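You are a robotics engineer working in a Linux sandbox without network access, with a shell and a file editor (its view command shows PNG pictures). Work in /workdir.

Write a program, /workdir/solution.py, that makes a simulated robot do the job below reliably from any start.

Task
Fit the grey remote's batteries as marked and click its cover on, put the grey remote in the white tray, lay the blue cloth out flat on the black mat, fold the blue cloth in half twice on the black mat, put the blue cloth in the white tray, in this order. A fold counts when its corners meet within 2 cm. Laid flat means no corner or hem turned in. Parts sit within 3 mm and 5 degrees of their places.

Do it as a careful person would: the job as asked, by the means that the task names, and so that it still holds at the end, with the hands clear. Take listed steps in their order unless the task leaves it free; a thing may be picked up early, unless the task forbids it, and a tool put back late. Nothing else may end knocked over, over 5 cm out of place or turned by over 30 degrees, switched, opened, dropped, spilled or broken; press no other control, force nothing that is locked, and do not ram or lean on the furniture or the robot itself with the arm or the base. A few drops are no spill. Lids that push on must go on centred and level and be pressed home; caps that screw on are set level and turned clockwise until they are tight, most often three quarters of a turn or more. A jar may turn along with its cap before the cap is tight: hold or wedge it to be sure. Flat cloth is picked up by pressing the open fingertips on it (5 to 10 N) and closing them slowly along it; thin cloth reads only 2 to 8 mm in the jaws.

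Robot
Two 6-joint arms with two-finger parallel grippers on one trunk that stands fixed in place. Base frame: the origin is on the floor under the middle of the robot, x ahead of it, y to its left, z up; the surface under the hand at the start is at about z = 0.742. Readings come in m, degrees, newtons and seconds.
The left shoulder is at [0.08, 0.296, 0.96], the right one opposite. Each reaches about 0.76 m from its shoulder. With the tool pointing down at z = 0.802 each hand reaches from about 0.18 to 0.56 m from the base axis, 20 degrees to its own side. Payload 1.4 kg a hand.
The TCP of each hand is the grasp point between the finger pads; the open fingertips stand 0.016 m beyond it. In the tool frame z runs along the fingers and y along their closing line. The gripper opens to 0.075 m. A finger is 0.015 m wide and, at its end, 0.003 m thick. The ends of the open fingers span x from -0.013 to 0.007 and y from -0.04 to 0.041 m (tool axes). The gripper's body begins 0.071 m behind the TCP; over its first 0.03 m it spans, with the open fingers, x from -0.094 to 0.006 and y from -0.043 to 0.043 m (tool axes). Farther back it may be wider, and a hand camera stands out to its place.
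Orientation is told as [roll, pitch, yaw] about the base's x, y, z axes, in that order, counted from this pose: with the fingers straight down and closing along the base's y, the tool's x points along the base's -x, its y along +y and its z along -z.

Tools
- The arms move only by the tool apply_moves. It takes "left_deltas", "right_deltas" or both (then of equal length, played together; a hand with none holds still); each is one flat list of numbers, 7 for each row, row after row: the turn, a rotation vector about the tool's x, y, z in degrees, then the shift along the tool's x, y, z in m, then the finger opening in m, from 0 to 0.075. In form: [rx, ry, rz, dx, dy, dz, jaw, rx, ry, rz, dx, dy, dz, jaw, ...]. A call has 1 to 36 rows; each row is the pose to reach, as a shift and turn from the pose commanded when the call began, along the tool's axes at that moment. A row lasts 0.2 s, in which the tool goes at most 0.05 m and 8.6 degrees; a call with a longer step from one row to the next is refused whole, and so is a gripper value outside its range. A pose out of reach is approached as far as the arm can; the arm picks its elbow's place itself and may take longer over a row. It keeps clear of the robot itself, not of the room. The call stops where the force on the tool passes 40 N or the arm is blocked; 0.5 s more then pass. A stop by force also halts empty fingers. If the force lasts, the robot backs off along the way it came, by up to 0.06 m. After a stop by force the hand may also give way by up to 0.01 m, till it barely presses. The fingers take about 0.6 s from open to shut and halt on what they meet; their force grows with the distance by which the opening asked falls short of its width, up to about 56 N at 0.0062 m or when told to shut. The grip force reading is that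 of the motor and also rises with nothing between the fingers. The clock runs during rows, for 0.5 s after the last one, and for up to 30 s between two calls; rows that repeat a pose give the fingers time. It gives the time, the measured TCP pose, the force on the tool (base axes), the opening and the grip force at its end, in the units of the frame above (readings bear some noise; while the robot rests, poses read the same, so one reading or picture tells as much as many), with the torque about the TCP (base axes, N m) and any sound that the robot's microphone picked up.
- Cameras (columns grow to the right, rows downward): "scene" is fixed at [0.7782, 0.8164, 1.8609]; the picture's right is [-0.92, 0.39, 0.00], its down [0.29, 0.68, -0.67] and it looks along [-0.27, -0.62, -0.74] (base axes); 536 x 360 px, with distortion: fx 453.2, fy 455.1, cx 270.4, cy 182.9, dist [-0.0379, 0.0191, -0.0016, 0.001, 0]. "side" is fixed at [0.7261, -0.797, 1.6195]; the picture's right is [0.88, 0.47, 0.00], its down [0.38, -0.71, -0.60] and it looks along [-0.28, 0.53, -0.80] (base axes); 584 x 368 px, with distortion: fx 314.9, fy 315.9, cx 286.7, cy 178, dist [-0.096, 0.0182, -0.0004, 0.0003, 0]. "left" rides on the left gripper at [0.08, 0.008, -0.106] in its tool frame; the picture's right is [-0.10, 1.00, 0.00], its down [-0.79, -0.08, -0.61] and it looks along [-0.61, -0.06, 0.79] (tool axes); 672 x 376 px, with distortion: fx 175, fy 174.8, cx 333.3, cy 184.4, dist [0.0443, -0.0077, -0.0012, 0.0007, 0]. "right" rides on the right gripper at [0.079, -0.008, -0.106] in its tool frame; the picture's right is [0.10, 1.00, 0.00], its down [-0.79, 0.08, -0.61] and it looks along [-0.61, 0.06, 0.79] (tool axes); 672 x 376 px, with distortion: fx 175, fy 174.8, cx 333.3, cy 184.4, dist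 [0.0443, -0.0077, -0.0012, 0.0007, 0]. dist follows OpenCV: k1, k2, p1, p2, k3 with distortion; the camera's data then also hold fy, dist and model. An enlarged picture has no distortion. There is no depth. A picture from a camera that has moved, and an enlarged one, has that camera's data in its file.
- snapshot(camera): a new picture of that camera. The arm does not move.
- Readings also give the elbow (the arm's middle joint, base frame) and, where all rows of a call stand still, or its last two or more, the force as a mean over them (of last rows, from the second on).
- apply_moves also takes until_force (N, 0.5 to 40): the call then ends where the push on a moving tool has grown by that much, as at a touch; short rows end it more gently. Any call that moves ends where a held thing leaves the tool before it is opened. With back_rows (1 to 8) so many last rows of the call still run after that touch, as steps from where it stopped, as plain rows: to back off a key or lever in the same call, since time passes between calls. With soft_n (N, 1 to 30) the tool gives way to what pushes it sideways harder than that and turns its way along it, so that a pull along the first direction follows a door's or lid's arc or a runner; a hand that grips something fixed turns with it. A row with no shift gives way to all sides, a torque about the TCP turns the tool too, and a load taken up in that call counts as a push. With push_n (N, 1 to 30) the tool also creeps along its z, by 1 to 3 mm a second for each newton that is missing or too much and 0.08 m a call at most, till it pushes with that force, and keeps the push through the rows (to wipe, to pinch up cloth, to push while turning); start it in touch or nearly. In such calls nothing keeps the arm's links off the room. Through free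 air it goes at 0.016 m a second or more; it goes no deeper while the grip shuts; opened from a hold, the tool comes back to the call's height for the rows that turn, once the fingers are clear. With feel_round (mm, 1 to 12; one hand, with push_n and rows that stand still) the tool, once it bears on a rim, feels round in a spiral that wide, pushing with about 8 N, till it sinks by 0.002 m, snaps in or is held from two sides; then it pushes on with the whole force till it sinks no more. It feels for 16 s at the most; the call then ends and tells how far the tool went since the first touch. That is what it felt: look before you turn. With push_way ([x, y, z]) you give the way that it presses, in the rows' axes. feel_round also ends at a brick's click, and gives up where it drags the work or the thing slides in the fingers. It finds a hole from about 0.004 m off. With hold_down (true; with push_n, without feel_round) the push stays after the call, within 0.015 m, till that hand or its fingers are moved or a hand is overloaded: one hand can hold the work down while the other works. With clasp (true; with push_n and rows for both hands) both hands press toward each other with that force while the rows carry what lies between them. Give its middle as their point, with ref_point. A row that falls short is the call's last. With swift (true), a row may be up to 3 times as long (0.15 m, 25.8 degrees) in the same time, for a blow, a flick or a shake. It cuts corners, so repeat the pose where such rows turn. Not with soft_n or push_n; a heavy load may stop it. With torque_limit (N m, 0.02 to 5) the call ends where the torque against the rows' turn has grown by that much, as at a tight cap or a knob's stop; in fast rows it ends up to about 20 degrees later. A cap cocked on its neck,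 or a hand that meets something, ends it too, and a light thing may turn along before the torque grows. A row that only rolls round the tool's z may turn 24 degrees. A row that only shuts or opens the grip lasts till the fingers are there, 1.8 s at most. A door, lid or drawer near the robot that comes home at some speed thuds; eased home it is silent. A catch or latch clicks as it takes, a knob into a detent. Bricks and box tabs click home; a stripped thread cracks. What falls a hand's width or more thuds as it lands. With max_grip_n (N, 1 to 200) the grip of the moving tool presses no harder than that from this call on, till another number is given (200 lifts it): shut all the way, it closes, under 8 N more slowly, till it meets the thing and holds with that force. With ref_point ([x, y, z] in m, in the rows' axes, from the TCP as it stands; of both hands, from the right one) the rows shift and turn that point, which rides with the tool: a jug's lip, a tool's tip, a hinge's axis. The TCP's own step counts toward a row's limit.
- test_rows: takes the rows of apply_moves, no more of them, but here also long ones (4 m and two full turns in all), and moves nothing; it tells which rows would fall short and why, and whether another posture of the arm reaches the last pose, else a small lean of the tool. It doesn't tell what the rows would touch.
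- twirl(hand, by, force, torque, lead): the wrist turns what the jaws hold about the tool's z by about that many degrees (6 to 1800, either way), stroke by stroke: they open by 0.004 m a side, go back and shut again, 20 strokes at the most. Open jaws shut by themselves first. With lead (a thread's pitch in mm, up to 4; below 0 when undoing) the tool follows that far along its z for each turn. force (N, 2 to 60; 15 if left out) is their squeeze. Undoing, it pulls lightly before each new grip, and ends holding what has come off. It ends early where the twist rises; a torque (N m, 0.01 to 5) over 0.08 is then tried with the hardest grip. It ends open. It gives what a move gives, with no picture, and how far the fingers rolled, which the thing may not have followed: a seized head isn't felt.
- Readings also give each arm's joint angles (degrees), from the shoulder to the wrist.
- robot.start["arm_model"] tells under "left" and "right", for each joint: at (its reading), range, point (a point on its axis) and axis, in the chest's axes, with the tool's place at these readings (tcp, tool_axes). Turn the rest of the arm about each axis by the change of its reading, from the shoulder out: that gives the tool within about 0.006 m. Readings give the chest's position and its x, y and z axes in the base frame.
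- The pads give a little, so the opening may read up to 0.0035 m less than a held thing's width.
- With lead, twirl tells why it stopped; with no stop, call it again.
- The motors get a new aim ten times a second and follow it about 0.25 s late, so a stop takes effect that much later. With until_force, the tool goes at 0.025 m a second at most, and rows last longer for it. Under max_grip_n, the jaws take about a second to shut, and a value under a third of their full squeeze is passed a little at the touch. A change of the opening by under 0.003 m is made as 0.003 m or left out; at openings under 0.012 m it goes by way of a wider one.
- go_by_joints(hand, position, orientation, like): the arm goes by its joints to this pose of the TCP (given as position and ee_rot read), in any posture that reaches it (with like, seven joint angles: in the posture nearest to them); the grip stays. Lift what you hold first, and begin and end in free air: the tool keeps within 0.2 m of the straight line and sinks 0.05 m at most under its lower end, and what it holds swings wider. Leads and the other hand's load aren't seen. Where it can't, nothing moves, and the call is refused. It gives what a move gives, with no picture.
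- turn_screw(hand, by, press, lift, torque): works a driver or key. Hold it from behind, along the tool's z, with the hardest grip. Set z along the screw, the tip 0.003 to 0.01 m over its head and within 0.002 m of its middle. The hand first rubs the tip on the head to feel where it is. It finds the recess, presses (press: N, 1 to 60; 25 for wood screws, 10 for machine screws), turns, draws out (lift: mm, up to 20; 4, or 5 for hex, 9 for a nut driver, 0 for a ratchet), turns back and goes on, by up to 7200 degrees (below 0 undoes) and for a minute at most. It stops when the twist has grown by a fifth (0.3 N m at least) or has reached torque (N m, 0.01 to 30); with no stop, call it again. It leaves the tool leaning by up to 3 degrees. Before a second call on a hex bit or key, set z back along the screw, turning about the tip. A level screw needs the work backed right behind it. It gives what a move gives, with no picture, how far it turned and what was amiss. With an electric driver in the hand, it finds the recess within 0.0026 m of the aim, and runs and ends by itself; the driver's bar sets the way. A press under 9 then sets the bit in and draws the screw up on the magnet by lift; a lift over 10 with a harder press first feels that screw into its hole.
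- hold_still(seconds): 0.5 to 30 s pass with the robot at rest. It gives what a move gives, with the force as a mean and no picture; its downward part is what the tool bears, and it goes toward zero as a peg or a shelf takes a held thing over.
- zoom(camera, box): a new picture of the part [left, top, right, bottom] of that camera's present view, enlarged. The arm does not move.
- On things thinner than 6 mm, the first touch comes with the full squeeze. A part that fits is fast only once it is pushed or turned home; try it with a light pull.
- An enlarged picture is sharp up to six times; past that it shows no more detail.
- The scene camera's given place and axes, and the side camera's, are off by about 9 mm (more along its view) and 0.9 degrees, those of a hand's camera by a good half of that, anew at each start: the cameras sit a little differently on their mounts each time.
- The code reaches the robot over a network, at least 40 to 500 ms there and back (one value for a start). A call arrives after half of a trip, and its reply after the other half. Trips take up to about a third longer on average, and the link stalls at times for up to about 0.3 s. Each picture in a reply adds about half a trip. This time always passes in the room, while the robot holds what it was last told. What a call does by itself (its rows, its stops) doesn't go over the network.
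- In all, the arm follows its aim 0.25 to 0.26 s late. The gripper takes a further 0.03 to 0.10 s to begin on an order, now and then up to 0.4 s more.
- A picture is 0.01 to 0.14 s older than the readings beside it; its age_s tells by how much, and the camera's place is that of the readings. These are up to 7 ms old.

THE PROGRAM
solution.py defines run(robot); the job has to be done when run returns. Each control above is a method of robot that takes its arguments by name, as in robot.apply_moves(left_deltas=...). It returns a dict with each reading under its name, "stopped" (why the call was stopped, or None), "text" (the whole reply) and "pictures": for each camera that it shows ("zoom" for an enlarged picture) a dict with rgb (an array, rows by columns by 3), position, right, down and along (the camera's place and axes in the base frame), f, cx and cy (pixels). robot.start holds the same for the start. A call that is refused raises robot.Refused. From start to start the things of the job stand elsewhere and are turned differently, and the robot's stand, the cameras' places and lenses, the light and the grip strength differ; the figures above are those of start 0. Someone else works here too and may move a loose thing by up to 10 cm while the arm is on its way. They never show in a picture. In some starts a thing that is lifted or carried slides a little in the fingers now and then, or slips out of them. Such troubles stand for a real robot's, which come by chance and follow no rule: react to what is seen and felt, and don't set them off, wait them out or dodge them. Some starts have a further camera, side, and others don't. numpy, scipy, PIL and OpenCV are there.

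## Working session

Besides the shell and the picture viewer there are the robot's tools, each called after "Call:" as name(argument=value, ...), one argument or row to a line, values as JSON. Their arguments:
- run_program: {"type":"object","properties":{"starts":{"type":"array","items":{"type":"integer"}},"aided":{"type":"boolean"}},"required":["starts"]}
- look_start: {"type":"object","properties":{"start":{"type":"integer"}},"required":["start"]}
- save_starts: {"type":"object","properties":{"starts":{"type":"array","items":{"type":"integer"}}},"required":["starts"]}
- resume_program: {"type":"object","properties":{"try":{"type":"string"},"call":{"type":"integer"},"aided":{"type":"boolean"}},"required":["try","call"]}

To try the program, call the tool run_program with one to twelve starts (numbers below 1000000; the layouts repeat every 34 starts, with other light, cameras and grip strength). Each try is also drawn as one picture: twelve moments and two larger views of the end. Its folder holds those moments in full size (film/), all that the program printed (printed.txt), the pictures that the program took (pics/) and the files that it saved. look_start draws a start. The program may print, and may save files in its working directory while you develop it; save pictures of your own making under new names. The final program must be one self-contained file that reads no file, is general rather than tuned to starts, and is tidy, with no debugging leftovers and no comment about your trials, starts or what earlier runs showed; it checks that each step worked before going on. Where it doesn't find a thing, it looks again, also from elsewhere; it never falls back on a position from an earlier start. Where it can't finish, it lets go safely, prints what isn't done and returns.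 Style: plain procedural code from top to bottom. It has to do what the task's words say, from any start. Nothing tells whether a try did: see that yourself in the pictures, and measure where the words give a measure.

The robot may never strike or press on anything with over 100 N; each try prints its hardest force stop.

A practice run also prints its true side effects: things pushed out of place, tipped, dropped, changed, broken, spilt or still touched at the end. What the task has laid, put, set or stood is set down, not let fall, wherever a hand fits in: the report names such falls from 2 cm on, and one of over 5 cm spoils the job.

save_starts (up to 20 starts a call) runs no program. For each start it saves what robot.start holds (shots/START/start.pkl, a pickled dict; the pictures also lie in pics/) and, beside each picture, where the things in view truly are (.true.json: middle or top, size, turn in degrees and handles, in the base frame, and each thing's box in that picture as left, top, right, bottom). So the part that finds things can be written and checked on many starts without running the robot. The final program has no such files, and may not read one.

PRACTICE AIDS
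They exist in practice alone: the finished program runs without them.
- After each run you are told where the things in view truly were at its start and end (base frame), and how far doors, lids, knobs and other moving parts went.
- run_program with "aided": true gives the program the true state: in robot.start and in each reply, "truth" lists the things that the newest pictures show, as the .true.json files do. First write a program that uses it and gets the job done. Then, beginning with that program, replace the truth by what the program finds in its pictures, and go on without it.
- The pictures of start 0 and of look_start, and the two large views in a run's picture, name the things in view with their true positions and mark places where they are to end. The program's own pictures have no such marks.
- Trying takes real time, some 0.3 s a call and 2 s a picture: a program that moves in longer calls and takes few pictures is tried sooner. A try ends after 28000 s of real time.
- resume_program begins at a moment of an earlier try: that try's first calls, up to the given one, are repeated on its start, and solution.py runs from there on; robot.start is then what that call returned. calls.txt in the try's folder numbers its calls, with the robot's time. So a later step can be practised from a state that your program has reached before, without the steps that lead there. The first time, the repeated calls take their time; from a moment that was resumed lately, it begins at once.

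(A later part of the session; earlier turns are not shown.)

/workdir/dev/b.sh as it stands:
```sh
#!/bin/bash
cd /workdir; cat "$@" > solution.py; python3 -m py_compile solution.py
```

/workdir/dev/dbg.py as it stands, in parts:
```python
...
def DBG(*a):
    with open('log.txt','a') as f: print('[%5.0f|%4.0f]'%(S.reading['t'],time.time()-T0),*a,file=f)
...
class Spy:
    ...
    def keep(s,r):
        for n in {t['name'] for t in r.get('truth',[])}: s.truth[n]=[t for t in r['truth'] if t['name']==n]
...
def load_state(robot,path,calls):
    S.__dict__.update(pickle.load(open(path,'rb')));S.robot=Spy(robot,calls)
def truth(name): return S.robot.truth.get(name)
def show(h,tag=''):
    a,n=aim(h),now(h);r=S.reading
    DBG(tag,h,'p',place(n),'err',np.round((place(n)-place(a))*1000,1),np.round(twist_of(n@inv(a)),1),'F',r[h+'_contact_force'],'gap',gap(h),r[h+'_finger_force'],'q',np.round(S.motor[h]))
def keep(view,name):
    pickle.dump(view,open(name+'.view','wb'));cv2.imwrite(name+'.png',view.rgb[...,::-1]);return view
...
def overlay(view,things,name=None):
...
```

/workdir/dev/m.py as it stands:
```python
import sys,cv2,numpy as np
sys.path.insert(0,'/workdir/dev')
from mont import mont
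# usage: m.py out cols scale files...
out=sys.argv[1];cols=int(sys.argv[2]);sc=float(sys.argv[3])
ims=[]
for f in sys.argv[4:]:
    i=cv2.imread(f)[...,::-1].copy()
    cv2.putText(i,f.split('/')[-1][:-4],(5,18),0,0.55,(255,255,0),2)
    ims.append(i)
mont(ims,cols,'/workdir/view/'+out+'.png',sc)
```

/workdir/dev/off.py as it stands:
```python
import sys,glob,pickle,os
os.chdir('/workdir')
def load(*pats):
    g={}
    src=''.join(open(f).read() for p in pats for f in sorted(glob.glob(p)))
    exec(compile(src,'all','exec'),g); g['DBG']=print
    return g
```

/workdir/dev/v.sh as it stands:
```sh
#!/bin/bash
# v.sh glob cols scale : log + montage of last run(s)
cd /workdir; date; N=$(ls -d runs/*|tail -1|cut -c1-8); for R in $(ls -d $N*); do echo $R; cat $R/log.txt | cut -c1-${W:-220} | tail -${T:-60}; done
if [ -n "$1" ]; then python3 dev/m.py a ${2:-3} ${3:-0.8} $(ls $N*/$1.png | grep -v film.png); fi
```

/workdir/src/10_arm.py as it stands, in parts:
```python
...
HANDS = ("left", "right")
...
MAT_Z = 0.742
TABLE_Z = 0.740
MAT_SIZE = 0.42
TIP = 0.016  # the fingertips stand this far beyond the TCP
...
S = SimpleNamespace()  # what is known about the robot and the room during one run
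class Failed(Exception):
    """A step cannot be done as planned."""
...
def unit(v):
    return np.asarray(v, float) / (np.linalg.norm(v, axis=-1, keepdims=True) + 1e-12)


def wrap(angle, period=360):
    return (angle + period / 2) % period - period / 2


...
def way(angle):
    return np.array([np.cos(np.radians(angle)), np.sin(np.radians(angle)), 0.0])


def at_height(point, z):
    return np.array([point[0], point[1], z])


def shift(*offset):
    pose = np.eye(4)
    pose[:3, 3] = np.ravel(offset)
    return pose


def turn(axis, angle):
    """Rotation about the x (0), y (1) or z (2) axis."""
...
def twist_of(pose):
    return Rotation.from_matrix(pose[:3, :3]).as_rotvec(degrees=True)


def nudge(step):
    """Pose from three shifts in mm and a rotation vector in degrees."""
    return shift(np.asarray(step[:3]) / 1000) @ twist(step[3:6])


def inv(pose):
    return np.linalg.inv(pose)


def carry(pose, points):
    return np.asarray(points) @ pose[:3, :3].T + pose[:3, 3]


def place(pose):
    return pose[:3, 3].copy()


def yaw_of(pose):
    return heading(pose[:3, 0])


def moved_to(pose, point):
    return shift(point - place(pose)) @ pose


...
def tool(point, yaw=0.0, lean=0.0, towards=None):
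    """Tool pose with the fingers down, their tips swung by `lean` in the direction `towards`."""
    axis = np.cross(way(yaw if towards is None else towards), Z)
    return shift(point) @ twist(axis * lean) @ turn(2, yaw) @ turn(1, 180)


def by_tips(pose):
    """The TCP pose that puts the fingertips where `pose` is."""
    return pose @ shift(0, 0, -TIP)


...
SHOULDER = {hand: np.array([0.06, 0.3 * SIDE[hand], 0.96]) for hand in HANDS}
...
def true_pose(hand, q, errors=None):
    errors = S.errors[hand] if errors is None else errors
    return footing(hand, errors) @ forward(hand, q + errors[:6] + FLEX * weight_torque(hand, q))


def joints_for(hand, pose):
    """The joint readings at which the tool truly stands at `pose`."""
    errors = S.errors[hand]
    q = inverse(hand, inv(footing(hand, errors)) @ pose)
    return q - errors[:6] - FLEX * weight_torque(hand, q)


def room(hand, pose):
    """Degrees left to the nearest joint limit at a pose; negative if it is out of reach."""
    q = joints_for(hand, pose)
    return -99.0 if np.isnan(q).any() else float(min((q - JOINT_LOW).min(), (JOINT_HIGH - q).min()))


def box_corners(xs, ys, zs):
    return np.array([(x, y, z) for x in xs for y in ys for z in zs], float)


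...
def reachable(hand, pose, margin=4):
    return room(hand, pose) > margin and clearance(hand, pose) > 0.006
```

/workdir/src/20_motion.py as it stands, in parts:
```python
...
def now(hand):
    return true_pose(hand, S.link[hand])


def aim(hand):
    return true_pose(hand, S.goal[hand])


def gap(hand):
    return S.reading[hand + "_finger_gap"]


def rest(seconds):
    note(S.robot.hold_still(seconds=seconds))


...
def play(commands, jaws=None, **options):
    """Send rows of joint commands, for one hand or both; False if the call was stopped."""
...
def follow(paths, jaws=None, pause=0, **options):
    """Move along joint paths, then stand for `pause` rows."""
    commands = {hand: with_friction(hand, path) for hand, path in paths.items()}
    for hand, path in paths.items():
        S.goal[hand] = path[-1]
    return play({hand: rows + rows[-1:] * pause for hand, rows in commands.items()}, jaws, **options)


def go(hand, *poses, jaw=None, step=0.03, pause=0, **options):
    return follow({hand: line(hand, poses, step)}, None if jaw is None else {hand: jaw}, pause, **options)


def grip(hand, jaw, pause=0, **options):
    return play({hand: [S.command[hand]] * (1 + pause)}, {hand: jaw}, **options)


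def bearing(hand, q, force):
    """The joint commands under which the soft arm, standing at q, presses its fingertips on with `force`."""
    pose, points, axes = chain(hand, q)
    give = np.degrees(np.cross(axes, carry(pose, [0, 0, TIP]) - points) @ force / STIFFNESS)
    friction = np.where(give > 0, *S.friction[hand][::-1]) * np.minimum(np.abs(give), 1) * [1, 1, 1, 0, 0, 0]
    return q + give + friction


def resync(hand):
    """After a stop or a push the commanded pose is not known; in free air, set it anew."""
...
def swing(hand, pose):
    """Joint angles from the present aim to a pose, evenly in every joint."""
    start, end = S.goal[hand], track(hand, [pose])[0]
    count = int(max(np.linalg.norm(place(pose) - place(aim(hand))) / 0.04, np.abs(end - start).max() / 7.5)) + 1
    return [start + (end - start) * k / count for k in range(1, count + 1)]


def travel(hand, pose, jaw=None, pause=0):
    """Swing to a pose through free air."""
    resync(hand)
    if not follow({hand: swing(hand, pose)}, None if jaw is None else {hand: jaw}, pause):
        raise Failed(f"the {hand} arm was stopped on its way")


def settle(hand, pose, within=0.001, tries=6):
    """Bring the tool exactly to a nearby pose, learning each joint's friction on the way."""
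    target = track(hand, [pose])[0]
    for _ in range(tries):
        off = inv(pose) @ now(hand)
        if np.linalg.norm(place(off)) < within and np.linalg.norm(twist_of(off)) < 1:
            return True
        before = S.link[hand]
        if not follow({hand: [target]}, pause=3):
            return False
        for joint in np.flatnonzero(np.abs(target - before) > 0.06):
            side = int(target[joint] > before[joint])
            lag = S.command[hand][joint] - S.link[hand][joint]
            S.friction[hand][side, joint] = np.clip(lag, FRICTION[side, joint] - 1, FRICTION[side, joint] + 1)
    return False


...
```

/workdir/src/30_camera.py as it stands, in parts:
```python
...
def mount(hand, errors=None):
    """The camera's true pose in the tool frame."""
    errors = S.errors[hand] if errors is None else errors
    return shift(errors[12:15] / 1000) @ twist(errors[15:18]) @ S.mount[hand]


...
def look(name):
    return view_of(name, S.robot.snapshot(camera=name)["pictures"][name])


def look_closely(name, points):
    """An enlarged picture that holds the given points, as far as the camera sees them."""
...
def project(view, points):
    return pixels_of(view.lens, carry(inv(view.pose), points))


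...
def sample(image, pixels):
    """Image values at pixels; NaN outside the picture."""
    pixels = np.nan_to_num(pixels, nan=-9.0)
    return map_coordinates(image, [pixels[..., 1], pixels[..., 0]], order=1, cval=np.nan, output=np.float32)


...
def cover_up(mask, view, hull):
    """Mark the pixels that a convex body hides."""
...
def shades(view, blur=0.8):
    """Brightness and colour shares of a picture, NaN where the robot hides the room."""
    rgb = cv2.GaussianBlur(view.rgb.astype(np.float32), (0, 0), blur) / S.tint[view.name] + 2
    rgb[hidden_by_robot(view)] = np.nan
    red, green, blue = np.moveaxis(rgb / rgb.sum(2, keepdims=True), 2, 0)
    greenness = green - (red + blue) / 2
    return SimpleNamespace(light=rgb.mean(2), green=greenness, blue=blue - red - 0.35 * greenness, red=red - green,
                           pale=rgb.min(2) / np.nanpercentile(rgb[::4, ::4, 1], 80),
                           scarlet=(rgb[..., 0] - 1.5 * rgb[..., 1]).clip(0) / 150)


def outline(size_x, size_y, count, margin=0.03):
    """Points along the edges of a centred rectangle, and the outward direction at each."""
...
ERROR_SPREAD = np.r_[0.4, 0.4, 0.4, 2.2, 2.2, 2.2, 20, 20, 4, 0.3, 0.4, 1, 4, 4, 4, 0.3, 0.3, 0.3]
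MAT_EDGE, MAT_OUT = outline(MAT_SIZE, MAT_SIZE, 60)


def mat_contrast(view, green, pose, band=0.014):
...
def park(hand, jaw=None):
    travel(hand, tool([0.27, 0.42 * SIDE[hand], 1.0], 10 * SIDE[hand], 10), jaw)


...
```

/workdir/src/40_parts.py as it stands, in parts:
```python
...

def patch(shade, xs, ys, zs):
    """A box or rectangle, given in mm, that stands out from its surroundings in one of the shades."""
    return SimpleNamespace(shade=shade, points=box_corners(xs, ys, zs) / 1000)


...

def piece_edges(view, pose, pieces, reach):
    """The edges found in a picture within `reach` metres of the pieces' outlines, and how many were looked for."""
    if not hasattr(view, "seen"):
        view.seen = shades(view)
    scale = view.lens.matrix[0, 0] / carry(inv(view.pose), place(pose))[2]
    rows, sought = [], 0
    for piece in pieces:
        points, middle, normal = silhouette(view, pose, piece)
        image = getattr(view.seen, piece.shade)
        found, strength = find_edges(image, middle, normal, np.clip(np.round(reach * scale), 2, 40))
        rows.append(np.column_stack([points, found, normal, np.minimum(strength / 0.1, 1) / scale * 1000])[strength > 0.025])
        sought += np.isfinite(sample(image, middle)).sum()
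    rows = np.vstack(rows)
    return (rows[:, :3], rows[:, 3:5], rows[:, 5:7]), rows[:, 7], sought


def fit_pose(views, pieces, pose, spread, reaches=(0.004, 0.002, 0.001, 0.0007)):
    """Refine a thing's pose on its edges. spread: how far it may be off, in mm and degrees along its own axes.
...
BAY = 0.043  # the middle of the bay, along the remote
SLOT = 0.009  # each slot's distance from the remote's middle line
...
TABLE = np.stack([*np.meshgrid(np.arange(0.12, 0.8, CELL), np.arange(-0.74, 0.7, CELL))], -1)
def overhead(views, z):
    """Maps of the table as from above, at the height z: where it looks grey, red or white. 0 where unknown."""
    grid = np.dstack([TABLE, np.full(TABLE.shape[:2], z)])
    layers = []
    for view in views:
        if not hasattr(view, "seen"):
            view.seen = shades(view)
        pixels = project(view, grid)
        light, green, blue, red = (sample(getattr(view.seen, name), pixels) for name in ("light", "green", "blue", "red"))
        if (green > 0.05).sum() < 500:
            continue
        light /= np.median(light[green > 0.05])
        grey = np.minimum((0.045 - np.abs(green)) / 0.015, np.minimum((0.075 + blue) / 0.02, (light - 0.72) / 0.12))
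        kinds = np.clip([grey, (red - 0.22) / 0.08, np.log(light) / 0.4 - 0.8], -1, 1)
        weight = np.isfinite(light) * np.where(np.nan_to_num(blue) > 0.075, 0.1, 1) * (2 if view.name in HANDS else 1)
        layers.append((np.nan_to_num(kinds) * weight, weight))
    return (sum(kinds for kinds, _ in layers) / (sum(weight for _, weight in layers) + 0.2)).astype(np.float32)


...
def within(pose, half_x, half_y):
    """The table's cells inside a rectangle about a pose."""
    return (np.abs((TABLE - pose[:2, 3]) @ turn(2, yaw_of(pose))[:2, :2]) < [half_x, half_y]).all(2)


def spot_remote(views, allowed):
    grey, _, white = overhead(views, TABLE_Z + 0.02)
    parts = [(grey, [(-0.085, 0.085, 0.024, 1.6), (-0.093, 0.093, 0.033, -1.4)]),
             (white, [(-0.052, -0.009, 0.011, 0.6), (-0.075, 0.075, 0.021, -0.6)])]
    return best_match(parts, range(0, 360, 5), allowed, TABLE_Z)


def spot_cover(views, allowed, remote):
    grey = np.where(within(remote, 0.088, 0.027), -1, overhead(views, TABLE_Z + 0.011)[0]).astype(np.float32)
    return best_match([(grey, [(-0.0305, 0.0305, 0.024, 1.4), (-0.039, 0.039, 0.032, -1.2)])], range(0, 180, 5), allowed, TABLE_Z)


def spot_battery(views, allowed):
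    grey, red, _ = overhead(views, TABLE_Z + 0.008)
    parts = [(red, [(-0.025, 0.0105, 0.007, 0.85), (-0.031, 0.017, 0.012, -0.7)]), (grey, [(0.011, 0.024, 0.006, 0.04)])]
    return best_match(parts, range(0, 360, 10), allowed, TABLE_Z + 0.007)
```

```bash
cd /workdir; python3 - <<'EOF'
s=open('src/40_parts.py').read()
a=s.index('def patch(');b=s.index('def piece_edges(')
s=s[:a]+'''def patch(xs, ys, z):
    """A level rectangle, given in mm, that is paler than what lies around it."""
    corners = box_corners(xs, ys, [z])[[0, 1, 3, 2]] / 1000
    return SimpleNamespace(shade="pale", outline=lambda eye: corners)


def red_sleeve(eye):
    """The outline of a battery's red part, as seen from a point given in the battery's own axes."""
    half = np.arccos(min(RADIUS / np.hypot(*eye[1:]), 1))
    front = np.arctan2(eye[2], eye[1]) + np.linspace(-half, half, 15)
    back = front[-1] + np.linspace(0, 2 * np.pi - 2 * half, 15) if eye[0] < SLEEVE[0] else front[::-1]
    return np.array([(x, RADIUS * np.cos(a), RADIUS * np.sin(a)) for x, arc in zip(SLEEVE, (back, front)) for a in arc])


def silhouette(view, pose, piece, spacing=5):
    """Points of a piece along its outline in a picture, their pixels and the inward normals."""
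    corners = piece.outline(carry(inv(pose), place(view.pose)))
    corners = np.vstack([corners, corners[:1]])
    pixels = project(view, carry(pose, corners))
    if not np.isfinite(pixels).all():
        return np.zeros((0, 3)), np.zeros((0, 2)), np.zeros((0, 2))
    sides = np.diff(pixels, axis=0)
    length = np.r_[0, np.cumsum(np.linalg.norm(sides, axis=1))]
    stations = np.arange(spacing / 2, length[-1], spacing)
    points = np.column_stack([np.interp(stations, length, corners[:, k]) for k in range(3)])
    inward = np.sign(cv2.contourArea(pixels.astype(np.float32), True)) * np.array([-1, 1])
    return points, project(view, carry(pose, points)), unit(sides)[np.searchsorted(length, stations) - 1][:, ::-1] * inward


'''+s[b:]
a=s.index('LABEL =');b=s.index('\n\n# ---',a)
s=s[:a]+'''RADIUS, SLEEVE = 0.00715, (-0.025, 0.0105)  # a battery's radius, and where its red part begins and ends
LABEL = patch((-51.9, -8.8), (-11, 11), 22)
REMOTE = [LABEL, patch((12.5, 16.8), (-16.5, 16.5), 17.3), patch((69.2, 73.5), (-16.5, 16.5), 17.3),
          patch((17, 69), (-1.35, 1.35), 12), patch((12, 74), (17, 23.5), 10.7), patch((12, 74), (-17, -23.5), 10.7)]
COVER = [patch((-30.1, 30.1), (-23.6, 23.6), 11.4)]
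BATTERY = [SimpleNamespace(shade="red", outline=red_sleeve)]
'''+s[b:]
s=s.replace('''        weight = np.isfinite(light) * np.where(np.nan_to_num(blue) > 0.075, 0.1, 1) * (2 if view.name in HANDS else 1)
''','''        weight = (np.nan_to_num(blue, nan=1) < 0.075) * (2 if view.name in HANDS else 1)
''')
open('src/40_parts.py','w').write(s)
s=open('src/30_camera.py').read()
s=s.replace(''',
                           scarlet=(rgb[..., 0] - 1.5 * rgb[..., 1]).clip(0) / 150)''',')')
open('src/30_camera.py','w').write(s)
EOF
cat > dev/t2.py <<'EOF'
import sys,re,time;sys.path.insert(0,'/workdir/dev')
from off import *
G=load('src/[1234]*.py','dev/dbg.py');globals().update(G)
np.set_printoptions(precision=1,suppress=True,linewidth=150)
ims=[]
for d in sorted(glob.glob('runs/029*')):
    S.__dict__.update(pickle.load(open(d+'/cal.pkl','rb')));V,T,C=pickle.load(open(d+'/data.pkl','rb'));t=time.time();o=[];row=[]
    for n,p,yaw,v in C:
        M,pose,sp={'g':(REMOTE,shift(at_height(p,p[2]-.011))@turn(2,yaw+180),(4,4,3,.5,.5,4)),'r':(BATTERY,shift(p)@turn(2,yaw),(4,4,4,.01,8,8)),'b':(COVER,shift(at_height(p,.74))@turn(2,yaw),(4,4,3,.5,.5,4))}[n[0]]
        f,s=fit_pose([v],M,pose@nudge([2,-2,0,0,0,2]),sp,(.006,.004,.002,.001,.0007));e=inv(pose)@f
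        if n[0]!='r': o.append('%s z%.1f'%(n[0],e[2,3]*1000));continue
        o.append('%s %s p%.1f %.2f %s'%(n[0],place(e)*1000,twist_of(e)[1],s,'+' if carry(inv(f),place(v.pose))[0]>0 else '-'))
        xs,a=np.meshgrid(np.arange(-30,30,.1),np.radians(np.arange(-40,40,1.)))
        px=project(v,carry(f,np.stack([xs,7.15*np.sin(a),7.15*np.cos(a)],-1)/1000))
        im=np.nan_to_num(np.stack([sample(v.rgb[...,k].astype(np.float32),px) for k in(2,1,0)],-1)).astype(np.uint8).copy()
        for x in(50,405,550): im[:30,x]=(0,255,255)
        ims.append(im)
    print(d[9:],' | '.join(o))
ims+=[ims[0]*0]*(len(ims)%2)
cv2.imwrite('view/a.png',np.vstack([np.hstack(ims[i:i+2]) for i in range(0,len(ims),2)]))
EOF
OMP_NUM_THREADS=1 python3 dev/t2.py
```

```text
start12 g z2.9 | r [-3.2 -4.1  2.3] p0.5 0.97 + | b z0.8
start14 g z3.4 | r [0.2 3.3 2.8] p-1.2 0.98 - | r [0.7 1.5 1.9] p-4.0 0.94 - | b z1.9
start18 g z3.1 | r [ 1.4  1.1 -0.5] p0.8 0.99 + | r [1.2 0.2 1.7] p0.3 0.94 + | b z2.1
start20 g z1.9 | r [-1.1 -2.   1. ] p-16.1 0.96 + | r [2.7 0.2 1.3] p-0.4 0.99 - | b z2.3
start26 g z3.3 | r [-1.8  0.9  2.4] p-0.9 0.96 - | r [-1.  -0.6  1.3] p1.1 0.96 + | b z2.4
start27 g z-4.6 | r [-2.4  1.   1.2] p0.7 0.97 + | r [ 2.9 -1.2  1.5] p-1.8 0.96 - | b z2.5
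start31 g z3.0 | r [-0.8  1.2  1.9] p-13.6 0.96 + | r [-0.5  0.7  2.8] p0.3 0.97 + | b z1.9
start9 g z1.5 | r [-2.5 -0.8  0.1] p0.8 0.98 + | r [-1.2  0.8 -0.1] p1.1 0.96 + | b z0.7
```

View /workdir/view/a.png

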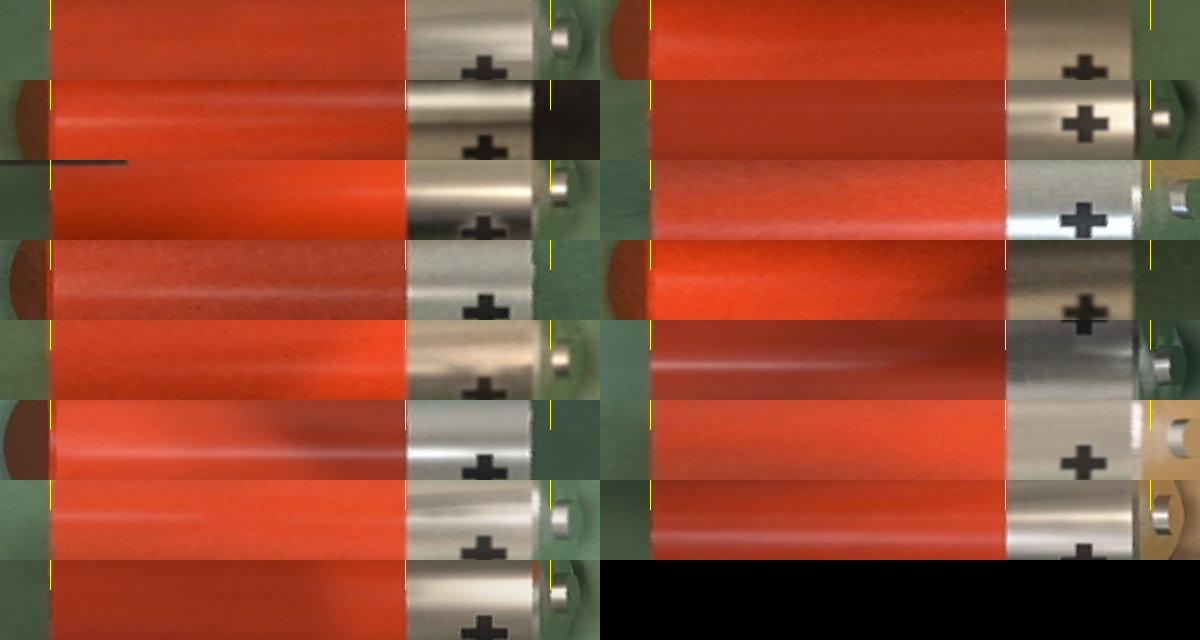

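```bash
cd /workdir; python3 - <<'EOF'
s=open('src/30_camera.py').read()
s=s.replace('''MAT_EDGE, MAT_OUT = outline(MAT_SIZE, MAT_SIZE, 60)
''','''MAT_EDGE, MAT_OUT = outline(MAT_SIZE, MAT_SIZE, 60)
MAT_EDGE[:, 2] = TABLE_Z - MAT_Z  # the outline that shows is the mat's foot
''')
open('src/30_camera.py','w').write(s)
s=open('src/20_motion.py').read()
s=s.replace('''def settle(''','''def glide(hand, pose, jaw=None, pause=0, **options):
    """Like travel, but with the tool on a straight line, bent outward where the robot itself is in the way."""
    resync(hand)
    path, start = swing(hand, pose), place(aim(hand))
    for k, q in enumerate(path[:-1]):
        station = moved_to(true_pose(hand, q), start + (place(pose) - start) * (k + 1) / len(path))
        options_here = (shift(out, 0, out / 3) @ station for out in np.arange(0, 0.09, 0.015))
        path[k] = next((joints_for(hand, option) for option in options_here if reachable(hand, option, 1)), q)
    if not follow({hand: path}, None if jaw is None else {hand: jaw}, pause, **options):
        raise Failed(f"the {hand} hand was stopped on its way")


def fingertips(hand):
    return carry(aim(hand), [0, 0, TIP])


def rise(hand, height, jaw=None):
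    """Lift the fingertips to at least this height, giving way toward the shoulder at the end of the reach."""
    start = aim(hand)
    up = max(height - fingertips(hand)[2], 0)
    inward = unit(at_height(SHOULDER[hand] - place(start), 0))
    for back in np.arange(0, 0.12, 0.01):
        pose = shift(up * Z + back * inward) @ start
        if room(hand, pose) > 1.5:
            return go(hand, pose, jaw=jaw, step=0.025) if up else True
    return False


def press(hand, force, rows=6):
    """Build up a downward push where the fingertips stand, hold it a moment, and ease it off."""
    q = S.link[hand].copy()
    parts = [*np.linspace(0.2, 1, rows), 1, 1]
    done = play({hand: [bearing(hand, q, -force * part * Z) for part in parts]})
    lowest = now(hand)
    if done:
        play({hand: [bearing(hand, q, -force * part * Z) for part in (0.5, 0.1, 0)]})
        S.goal[hand] = q
    return lowest


def settle(''')
open('src/20_motion.py','w').write(s)
s=open('src/40_parts.py').read()
s=s.replace('''    if not hasattr(view, "seen"):
        view.seen = shades(view)
    scale''','''    scale''').replace('''        if not hasattr(view, "seen"):
            view.seen = shades(view)
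        pixels''','''        seen, pixels''').replace("seen, pixels = project(view, grid)","seen, pixels = shades_of(view), project(view, grid)").replace("getattr(view.seen, name)","getattr(seen, name)").replace("getattr(view.seen, piece.shade)","getattr(shades_of(view), piece.shade)")
s=s.replace('''def patch(''','''def shades_of(view):
    if not hasattr(view, "shades"):
        view.shades = shades(view)
    return view.shades


def patch(''',1)
open('src/40_parts.py','w').write(s)
EOF
cat > src/50_remote.py <<'EOF'
# ---------------------------------------------------------------- picking and placing

# For each thing: the pieces that are fitted, the half size, how far a first guess may be off, the score from which it
# counts as found, the fingertips' height in its frame, its width in the jaws, their opening and their squeeze.
THINGS = {
    "remote": SimpleNamespace(pieces=REMOTE, half=(0.085, 0.024), spread=(4, 4, 3, 0.7, 0.7, 4), score=0.8,
                              tips=0.008, width=0.048, opening=0.064, squeeze=40),
    "cover": SimpleNamespace(pieces=COVER, half=(0.031, 0.024), spread=(4, 4, 3, 1, 1, 4), score=0.62,
                             tips=0.0035, width=0.048, opening=0.06, squeeze=20),
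    "battery": SimpleNamespace(pieces=BATTERY, half=(0.025, 0.008), spread=(4, 4, 4, 0.01, 8, 8), score=0.3,
                               tips=-0.0035, width=0.0143, opening=0.026, squeeze=25)}
CARRY = 0.036  # things are carried this high above the table


def vantage_poses():
    """Places from which the left camera sees the table, the strip along the robot's platform included."""
    return [tool([0.34, 0.38, 0.98], -80), tool([0.37, 0.1, 0.98], 65), tool([0.3, 0.2, 1.0], -10, 15),
            tool([0.4, 0.4, 1.0], 100, 5), tool([0.38, -0.02, 1.0], -60, 15)]


def table_cells(views):
    """The cells of the green top and of the mat, without the neighbouring tables."""
    grid = np.dstack([TABLE, np.full(TABLE.shape[:2], TABLE_Z)])
    green = sum(np.nan_to_num(sample(shades_of(view).green, project(view, grid))) > 0.06 for view in views) > 0
    green = cv2.morphologyEx(green.astype(np.uint8), cv2.MORPH_OPEN, np.ones((5, 5))) | within(S.mat, 0.22, 0.22)
    _, labels, stats, _ = cv2.connectedComponentsWithStats(green)
    inside = carry(inv(S.mat), grid[labels == 1 + stats[1:, 4].argmax()])
    low, high = np.percentile(inside, 0.3, axis=0), np.percentile(inside, 99.7, axis=0)
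    return within(S.mat @ shift((low + high) / 2), *(high - low)[:2] / 2)


def look_over():
    """Pictures of the whole working area from all cameras, as the arms stand."""
    area = box_corners((0.17, 0.7), (S.mat[1, 3] - 0.25, S.mat[1, 3] + 0.55), [TABLE_Z])
    return [look_closely(name, area) for name in S.fixed] + [look(hand) for hand in HANDS]


def spot(name, views):
    if name == "remote":
        return spot_remote(views, S.table)
    if name == "cover":
        return spot_cover(views, S.table, S.place["remote"])
    return spot_battery(views, S.table & ~within(S.place["remote"] @ shift(BAY, 0, 0), 0.026, 0.016))


def search(name):
    """Find a thing on the table, looking from more and more places."""
    for hand in HANDS:
        rise(hand, 0.86)
    park("right")
    views = []
    for pose in vantage_poses():
        travel("left", pose, pause=2)
        views = views + look_over()
        for trial in (views, views[-2:]):
            pose, score = spot(name, trial)
            DBG('search', name, np.round(place(pose), 3), round(yaw_of(pose)), round(score, 2))
            if score > THINGS[name].score:
                S.place[name], S.views = pose, trial
                return pose
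    raise Failed(f"the {name} was not found")


def frame_of(name, pose, margin=0.012):
    half_x, half_y = np.add(THINGS[name].half, margin)
    return carry(pose, box_corners((-half_x, half_x), (-half_y, half_y), (0, 0.015)))


def upright(pose, up):
    """A battery's pose rolled about its axis so that its z is nearest to `up`."""
    local = pose[:3, :3].T @ up
    return pose @ turn(0, np.degrees(np.arctan2(-local[1], local[2])))


def fit_thing(name, views, pose, reaches=(0.008, 0.005, 0.003, 0.0015, 0.001, 0.0007)):
    """The pose that fits the pictures best, of the guess and of the turns that it may be mistaken for."""
    thing, guesses = THINGS[name], [pose]
    if name == "battery":
        guesses.append(pose @ shift(sum(SLEEVE), 0, 0) @ turn(2, 180))
    fits = [fit_pose(views, thing.pieces, guess, thing.spread, reaches) for guess in guesses]
    DBG('  fit', name, [round(f[1], 2) for f in fits])
    return max(fits, key=lambda fit: fit[1])


def grasps(hand, name, pose, along=0.0):
    """The poses from which the hand can take a thing, the plainest first."""
    thing, found = THINGS[name], []
    for flip, pitch, roll in box_corners((0, 180), range(-36, 37, 6), range(-24, 25, 8) if name == "battery" else [0]):
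        lift = 0.006 * abs(np.sin(np.radians(pitch))) + 0.005 * abs(np.sin(np.radians(roll)))
        grasp = pose @ shift(along, 0, 0) @ turn(0, roll) @ shift(0, 0, thing.tips + lift) @ by_tips(tool([0, 0, 0], flip, pitch))
        q = joints_for(hand, grasp)
        if not np.isnan(q).any():
            found.append((abs(pitch) + 0.8 * abs(roll) + 0.03 * abs(q[5]) + 0.5 * max(40 - q[2], 0), grasp))
    found.sort(key=lambda entry: entry[0])
    return (grasp for _, grasp in found if all(reachable(hand, shift(0, 0, up) @ grasp) for up in (0, 0.025, 0.05)))


def first(options, complaint):
    for option in options:
        return option
    raise Failed(complaint)


def look_pose(hand, grasp, back, height):
    """A pose above a grasp from which the camera has a clear sight of the thing."""
    pose = shift(0, 0, height) @ grasp @ shift(back, 0, 0)
    pose = shift(max(0.2 - place(pose @ mount(hand))[0], 0), 0, 0) @ pose
    inward = unit(at_height(SHOULDER[hand] - place(pose), 0))
    options = (shift(k * inward) @ pose for k in (0, 0.015, -0.015, 0.03, -0.03, 0.05, -0.05))
    return first((option for option in options if reachable(hand, option, 2)), f"the {hand} hand cannot look there")


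def sight(hand, name, along=0.0):
    """Go over a thing and measure its pose closely, searching anew if it is no longer where it was seen."""
    for _ in range(3):
        pose = S.place.get(name)
        pose = search(name) if pose is None else pose
        grasp = first(grasps(hand, name, pose, along), f"the {hand} hand cannot take the {name}")
        rise(hand, 0.8)
        glide(hand, look_pose(hand, grasp, 0.03 if name == "remote" else 0, 0.055), THINGS[name].opening, pause=2)
        view = look_closely(hand, frame_of(name, pose))
        pose, share = fit_thing(name, [view], pose)
        keep_fit(view, [(pose, name)])
        if share > (0.4 if name == "remote" else 0.65):
            S.place[name] = pose
            return pose, view
        S.place[name] = None
    raise Failed(f"the {name} could not be made out closely")


def holds(hand, name):
    return THINGS[name].width - 0.005 < gap(hand) < THINGS[name].width + 0.003


def pick(hand, name, along=0.0):
    """Take a thing up and return its pose in the tool frame."""
    thing = THINGS[name]
    pose, _ = sight(hand, name, along)
    grasp = first(grasps(hand, name, pose, along), f"the {hand} hand cannot take the {name}")
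    glide(hand, shift(0, 0, 0.035) @ grasp)
    go(hand, shift(0, 0, 0.016) @ grasp, step=0.012)
    settle(hand, shift(0, 0, 0.016) @ grasp, 0.0015, 2)
    view = look_closely(hand, frame_of(name, pose))
    again, share = fit_pose([view], thing.pieces, pose, np.multiply(thing.spread, 0.4), (0.003, 0.0015, 0.001))
    keep_fit(view, [(again, name)]); DBG('  again', np.round(place(inv(pose) @ again) * 1000, 1), round(share, 2))
    if share < 0.3:
        S.place[name] = None
        raise Failed(f"the {name} has moved")
    go(hand, grasp, step=0.008)
    settle(hand, grasp, 0.0012, 2); show(hand, 'at grasp')
    if place(now(hand))[2] - grasp[2, 3] > 0.003:
        raise Failed(f"a finger landed on something beside the {name}")
    S.place[name] = None
    grip(hand, 0, 1, max_grip_n=thing.squeeze)
    held = inv(now(hand)) @ pose
    held[1, 3] = 0
    show(hand, 'gripped')
    if not (holds(hand, name) and go(hand, shift(0, 0, CARRY) @ aim(hand), step=0.012) and holds(hand, name)):
        raise Failed(f"the {name} did not come up in the fingers")
    return upright(held, -Z) if name == "battery" else held


def let_go(hand, name, wider=0.01):
    grip(hand, THINGS[name].width + wider, 1)
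    rise(hand, 0.8)
    resync(hand)


# ---------------------------------------------------------------- the remote

SEAT = 0.0127  # the height of a fitted battery's axis
LID = shift(BAY, 0, 0.0106)  # the fitted cover's place


def seat(slot, plus):
    """A battery's place in the slot (1 or -1), its plus end toward the remote's +x (1) or -x (-1)."""
    return shift(BAY, slot * SLOT, SEAT) @ turn(2, 90 - 90 * plus)


def without(view, name, pose):
    """The same view, with what a held thing hides left out."""
    mask = np.zeros(view.rgb.shape[:2], np.uint8)
    half_x, half_y = THINGS[name].half
    cover_up(mask, view, carry(pose, box_corners((-half_x, half_x), (-half_y, half_y), (-0.006, 0.006) if name == "battery" else (0, 0.012))))
    seen = SimpleNamespace(pale=np.where(cv2.dilate(mask, np.ones((5, 5))), np.nan, shades_of(view).pale))
    return SimpleNamespace(pose=view.pose, lens=view.lens, shades=seen)


def bring_over(hand, name, held, goal, heights):
    """Bring a held thing over its place on the remote, measuring both in the same picture at each height."""
    for k, height in enumerate(heights):
        pose = S.place["remote"] @ shift(0, 0, height) @ goal @ inv(held)
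        if k == 0:
            glide(hand, shift(0, 0, 0.006) @ pose)
        go(hand, pose, step=0.008)
        settle(hand, pose, 0.0007, 3)
        if not holds(hand, name):
            raise Failed(f"the {name} slipped out of the fingers")
        remote = S.place["remote"]
        points = np.vstack([frame_of(name, now(hand) @ held, 0.005), carry(remote, box_corners((0.008, 0.08), (-0.025, 0.025), [0.015]))])
        views = [look_closely(hand, points)]
        if name == "cover":
            views.append(look_closely(hand, carry(remote, box_corners((-0.06, 0.01), (-0.02, 0.02), [0.022]))))
        thing, share = fit_thing(name, views[:1], now(hand) @ held, (0.005, 0.003, 0.0015, 0.001, 0.0005))
        remote, agreed = fit_pose([without(view, name, thing) for view in views], REMOTE, remote, (2, 2, 1.5, 0.3, 0.3, 1.5), (0.003, 0.0015, 0.001, 0.0005))
        keep_fit(views[0], [(thing, name), (remote, 'remote')])
        DBG('  over', height, 'remote', np.round(place(inv(S.place['remote']) @ remote) * 1000, 1), round(agreed, 2), 'held', np.round(place(inv(now(hand)) @ thing) * 1000, 1), round(share, 2),
            'off', np.round(place(inv(remote @ goal) @ thing) * 1000, 1), np.round(twist_of(inv(remote @ goal) @ thing), 1))
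        if share < 0.5 or agreed < 0.3:
            raise Failed(f"the {name} or the remote is not where it should be")
        held, S.place["remote"] = inv(now(hand)) @ thing, remote
        held = upright(held, -Z) if name == "battery" else held
    return held


EOF
cat >> dev/dbg.py <<'EOF'
NK=[0]
def keep_fit(view,things):
    NK[0]+=1;overlay(view,[(p,THINGS[n].pieces) for p,n in things],'f%02d'%NK[0])
    pickle.dump((SimpleNamespace(**{k:v for k,v in view.__dict__.items() if k!='shades'}),things),open('f%02d.view'%NK[0],'wb'))
def tparts():
    look('scene');r=truth('grey remote')[0];R=shift(r['centre'])@turn(2,r['yaw']+180)@shift(0,0,-.011)
    DBG('TRUE',[(n[:3],np.round(carry(inv(R),t['centre'])*1000).tolist(),round(wrap(t['yaw']-r['yaw']+180)),t['tilt']) for n in('red battery','battery cover') for t in truth(n) or []])
def save_state(name):
    pickle.dump({k:v for k,v in S.__dict__.items() if k not in('robot','views')},open(name+'.pkl','wb'))
    DBG('STATE',name,'call',S.robot.calls)
EOF
cat > dev/e9.py <<'EOF'
@guard
def run(robot):
    load_state(robot,'/workdir/runs/026_start0/cal.pkl',39); h='left';S.place={}
    S.table=table_cells(look_over())
    sight(h,'remote',.02)
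    for slot in(1,-1):
        held=pick(h,'battery');goal=seat(slot,-1)
        held=bring_over(h,'battery',held,goal,(.022,.015))
        top=S.place['remote']@shift(0,0,.015)@goal@inv(held);settle(h,top,.0005,3);show(h,'top')
        go(h,S.place['remote']@shift(0,0,.004)@goal@inv(held),step=.003,pause=2);show(h,'low');tparts()
        grip(h,gap(h)+.004,1);tparts();keep(look_closely(h,frame_of('battery',S.place['remote']@goal)),'g%da'%slot)
        rise(h,.78);grip(h,.006)
        p=S.place['remote']@goal@inv(held);p=moved_to(p,carry(S.place['remote']@goal,[0,0,.0065+TIP]))
        go(h,shift(0,0,.004)@p,step=.006,pause=1);go(h,p,step=.002,pause=1);show(h,'touch')
        for F in(8,15,25):
            low=press(h,F);DBG('press',F,np.round(place(inv(p)@low)*1000,1),S.heard)
        rise(h,.8);tparts();keep(look_closely(h,frame_of('battery',S.place['remote']@goal)),'g%db'%slot)
        save_state('b%d'%slot)
EOF
dev/b.sh src/[1-5]*.py dev/dbg.py dev/e9.py
```

```text
(no output)
```

Call:
resume_program(
  try="026_start0",
  call=39,
  aided=true,
)

```text
start 0: the program ran to its end; ended at 126 s after 37 calls; force stops 0; side effects: hb cell0 is still touched; picture: runs/031_start0/film.png
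truly, at the start (base frame, m): grey remote middle [0.394, 0.238, 0.751], turned -89.0 degrees; red battery middle [0.274, 0.236, 0.747], turned -140.0 degrees; red battery middle [0.474, 0.276, 0.747], turned 5.0 degrees; battery cover middle [0.322, 0.209, 0.746], turned -93.0 degrees; white tray top [0.516, -0.465, 0.744], turned -70.0 degrees; blue cloth middle [0.645, 0.296, 0.763], its own corners [[0.549, 0.357, 0.741], [0.558, 0.257, 0.741], [0.701, 0.225, 0.746], [0.655, 0.39, 0.741]], 23% lying open; black mat top [0.486, -0.08, 0.742], turned -90.0 degrees; battery rest middle [0.319, 0.3, 0.745], turned -90.0 degrees
truly, at the end (base frame, m): grey remote middle [0.394, 0.238, 0.751], turned -89.0 degrees; red battery middle [0.382, 0.282, 0.775], turned -88.0 degrees; red battery middle [0.474, 0.276, 0.747], turned 5.0 degrees; battery cover middle [0.322, 0.209, 0.746], turned -93.0 degrees; white tray top [0.516, -0.465, 0.744], turned -70.0 degrees; blue cloth middle [0.645, 0.296, 0.763], its own corners [[0.549, 0.357, 0.741], [0.558, 0.257, 0.741], [0.701, 0.225, 0.746], [0.655, 0.39, 0.741]], 23% lying open; black mat top [0.486, -0.08, 0.742], turned -90.0 degrees; battery rest middle [0.319, 0.3, 0.745], turned -90.0 degrees; white tray middle [0.516, -0.465, 0.752], turned -70.0 degrees; round lens middle [0.336, -0.755, 0.758], turned -90.0 degrees; round lens middle [0.386, -0.755, 0.758], turned -90.0 degrees
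```

```bash
cd /workdir; W=230 T=70 dev/v.sh '[fg]*' 4 0.55
```

```text
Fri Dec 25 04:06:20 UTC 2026
runs/031_start0
[   85|  11] search remote [0.39  0.228 0.74 ] 90 1.34
[   91|  15]   fit remote [np.float64(0.78)]
[   95|  22] search battery [0.272 0.228 0.747] -140 0.61
[  103|  26]   fit battery [np.float64(0.98), np.float64(0.75)]
[  109|  30]   again [ 0.2 -0.   0.1] 0.97
[  113|  32] at grasp left p [0.2679 0.2277 0.7581] err [-2.6  0.6 -3.1] [ 0.2  0.7 -0.1] F [-0.3, -0.5, 0.9] gap 0.0261 0.1 q [  7.  21. 139.  23.  88.  49.]
[  115|  34] gripped left p [0.2685 0.2281 0.7579] err [-2.   1.  -3.3] [ 0.3  0.5 -0.1] F [-0.5, -0.2, 0.5] gap 0.0135 23.2 q [  7.  21. 139.  23.  88.  49.]
[  125|  44]   fit battery [np.float64(0.47), np.float64(0.2)]
[  125|  44]   over 0.022 remote [-0.4  1.1 -0.2] 0.75 held [-1.1  0.5  8.9] 0.47 off [-1.7 -1.4 22. ] [-0.3 -0.4  0.1]
[  125|  44] Traceback (most recent call last):
  File "solution.py", line 1165, in run
    try: f(robot)
         ~^^^^^^^
  File "solution.py", line 1200, in run
    held=bring_over(h,'battery',held,goal,(.022,.015))
  File "solution.py", line 1128, in bring_over
    raise Failed(f"the {name} or the remote is not where it should be")
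<run_path>.Failed: the battery or the remote is not where it should be
```

View /workdir/view/a.png

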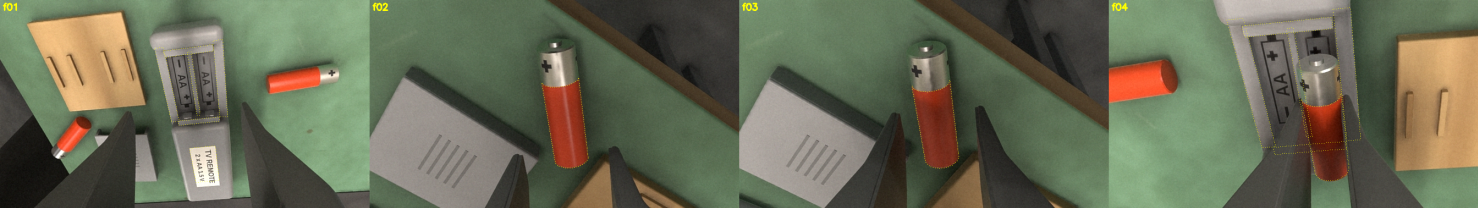

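View /workdir/runs/031_start0/f04.png

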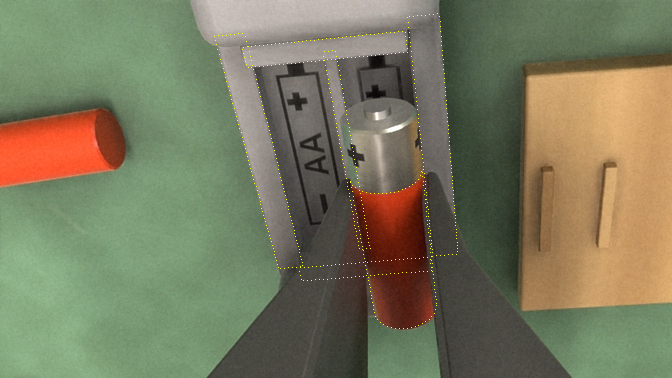

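```bash
cd /workdir; cat > dev/e9.py <<'EOF'
@guard
def run(robot):
    st=int(os.getcwd().split('start')[-1]);load_state(robot,'/workdir/runs/026_start%d/cal.pkl'%st,39); h='left';L=[]
    def rec(tag):
        L.append((tag,S.command[h].copy(),S.motor[h].copy(),S.goal[h].copy()))
        DBG(tag,'err',np.round((place(now(h))-place(aim(h)))*1000,1),'cmd-q',np.round(S.command[h]-S.motor[h],2),'q-goal',np.round(S.link[h]-S.goal[h],2))
    for p,yaw in(([.27,.23,.83],40),([.39,.28,.83],90),([.42,.05,.83],-120)):
        P=tool(p,yaw);travel(h,shift(0,0,.04)@P,pause=2);rec('arr')
        go(h,P,step=.012);rec('down40');rest(1);rec('rest')
        go(h,shift(0,0,-.016)@P,step=.008);rec('down16')
        go(h,shift(0,0,-.024)@P,step=.002);rec('down8 slow')
        for d in((.001,0),(.001,0),(-.001,0),(-.001,0),(0,.001),(0,.001),(0,-.001),(0,-.001)):
            go(h,shift(*d,0)@aim(h),pause=2);rec(str(d))
EOF
dev/b.sh src/[1-5]*.py dev/dbg.py dev/e9.py
```

```text
(no output)
```

Call:
resume_program(
  try="026_start0",
  call=39,
)

```text
start 0: the program ran to its end; ended at 146 s after 40 calls; force stops 0; side effects: none; picture: runs/032_start0/film.png
truly, at the start (base frame, m): grey remote middle [0.394, 0.238, 0.751], turned -89.0 degrees; red battery middle [0.274, 0.236, 0.747], turned -140.0 degrees; red battery middle [0.474, 0.276, 0.747], turned 5.0 degrees; battery cover middle [0.322, 0.209, 0.746], turned -93.0 degrees; white tray top [0.516, -0.465, 0.744], turned -70.0 degrees; blue cloth middle [0.645, 0.296, 0.763], its own corners [[0.549, 0.357, 0.741], [0.558, 0.257, 0.741], [0.701, 0.225, 0.746], [0.655, 0.39, 0.741]], 23% lying open; black mat top [0.486, -0.08, 0.742], turned -90.0 degrees; battery rest middle [0.319,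 0.3, 0.745], turned -90.0 degrees
truly, at the end (base frame, m): grey remote middle [0.394, 0.238, 0.751], turned -89.0 degrees; red battery middle [0.274, 0.236, 0.747], turned -140.0 degrees; red battery middle [0.474, 0.276, 0.747], turned 5.0 degrees; battery cover middle [0.322, 0.209, 0.746], turned -93.0 degrees; white tray top [0.516, -0.465, 0.744], turned -70.0 degrees; blue cloth middle [0.645, 0.296, 0.763], its own corners [[0.549, 0.357, 0.741], [0.558, 0.257, 0.741], [0.701, 0.225, 0.746], [0.655, 0.39, 0.741]], 23% lying open; black mat top [0.486, -0.08, 0.742], turned -90.0 degrees; battery rest middle [0.319, 0.3, 0.745], turned -90.0 degrees; white tray middle [0.516, -0.465, 0.752], turned -70.0 degrees; round lens middle [0.336, -0.755, 0.758], turned -90.0 degrees; round lens middle [0.386, -0.755, 0.758], turned -90.0 degrees
```

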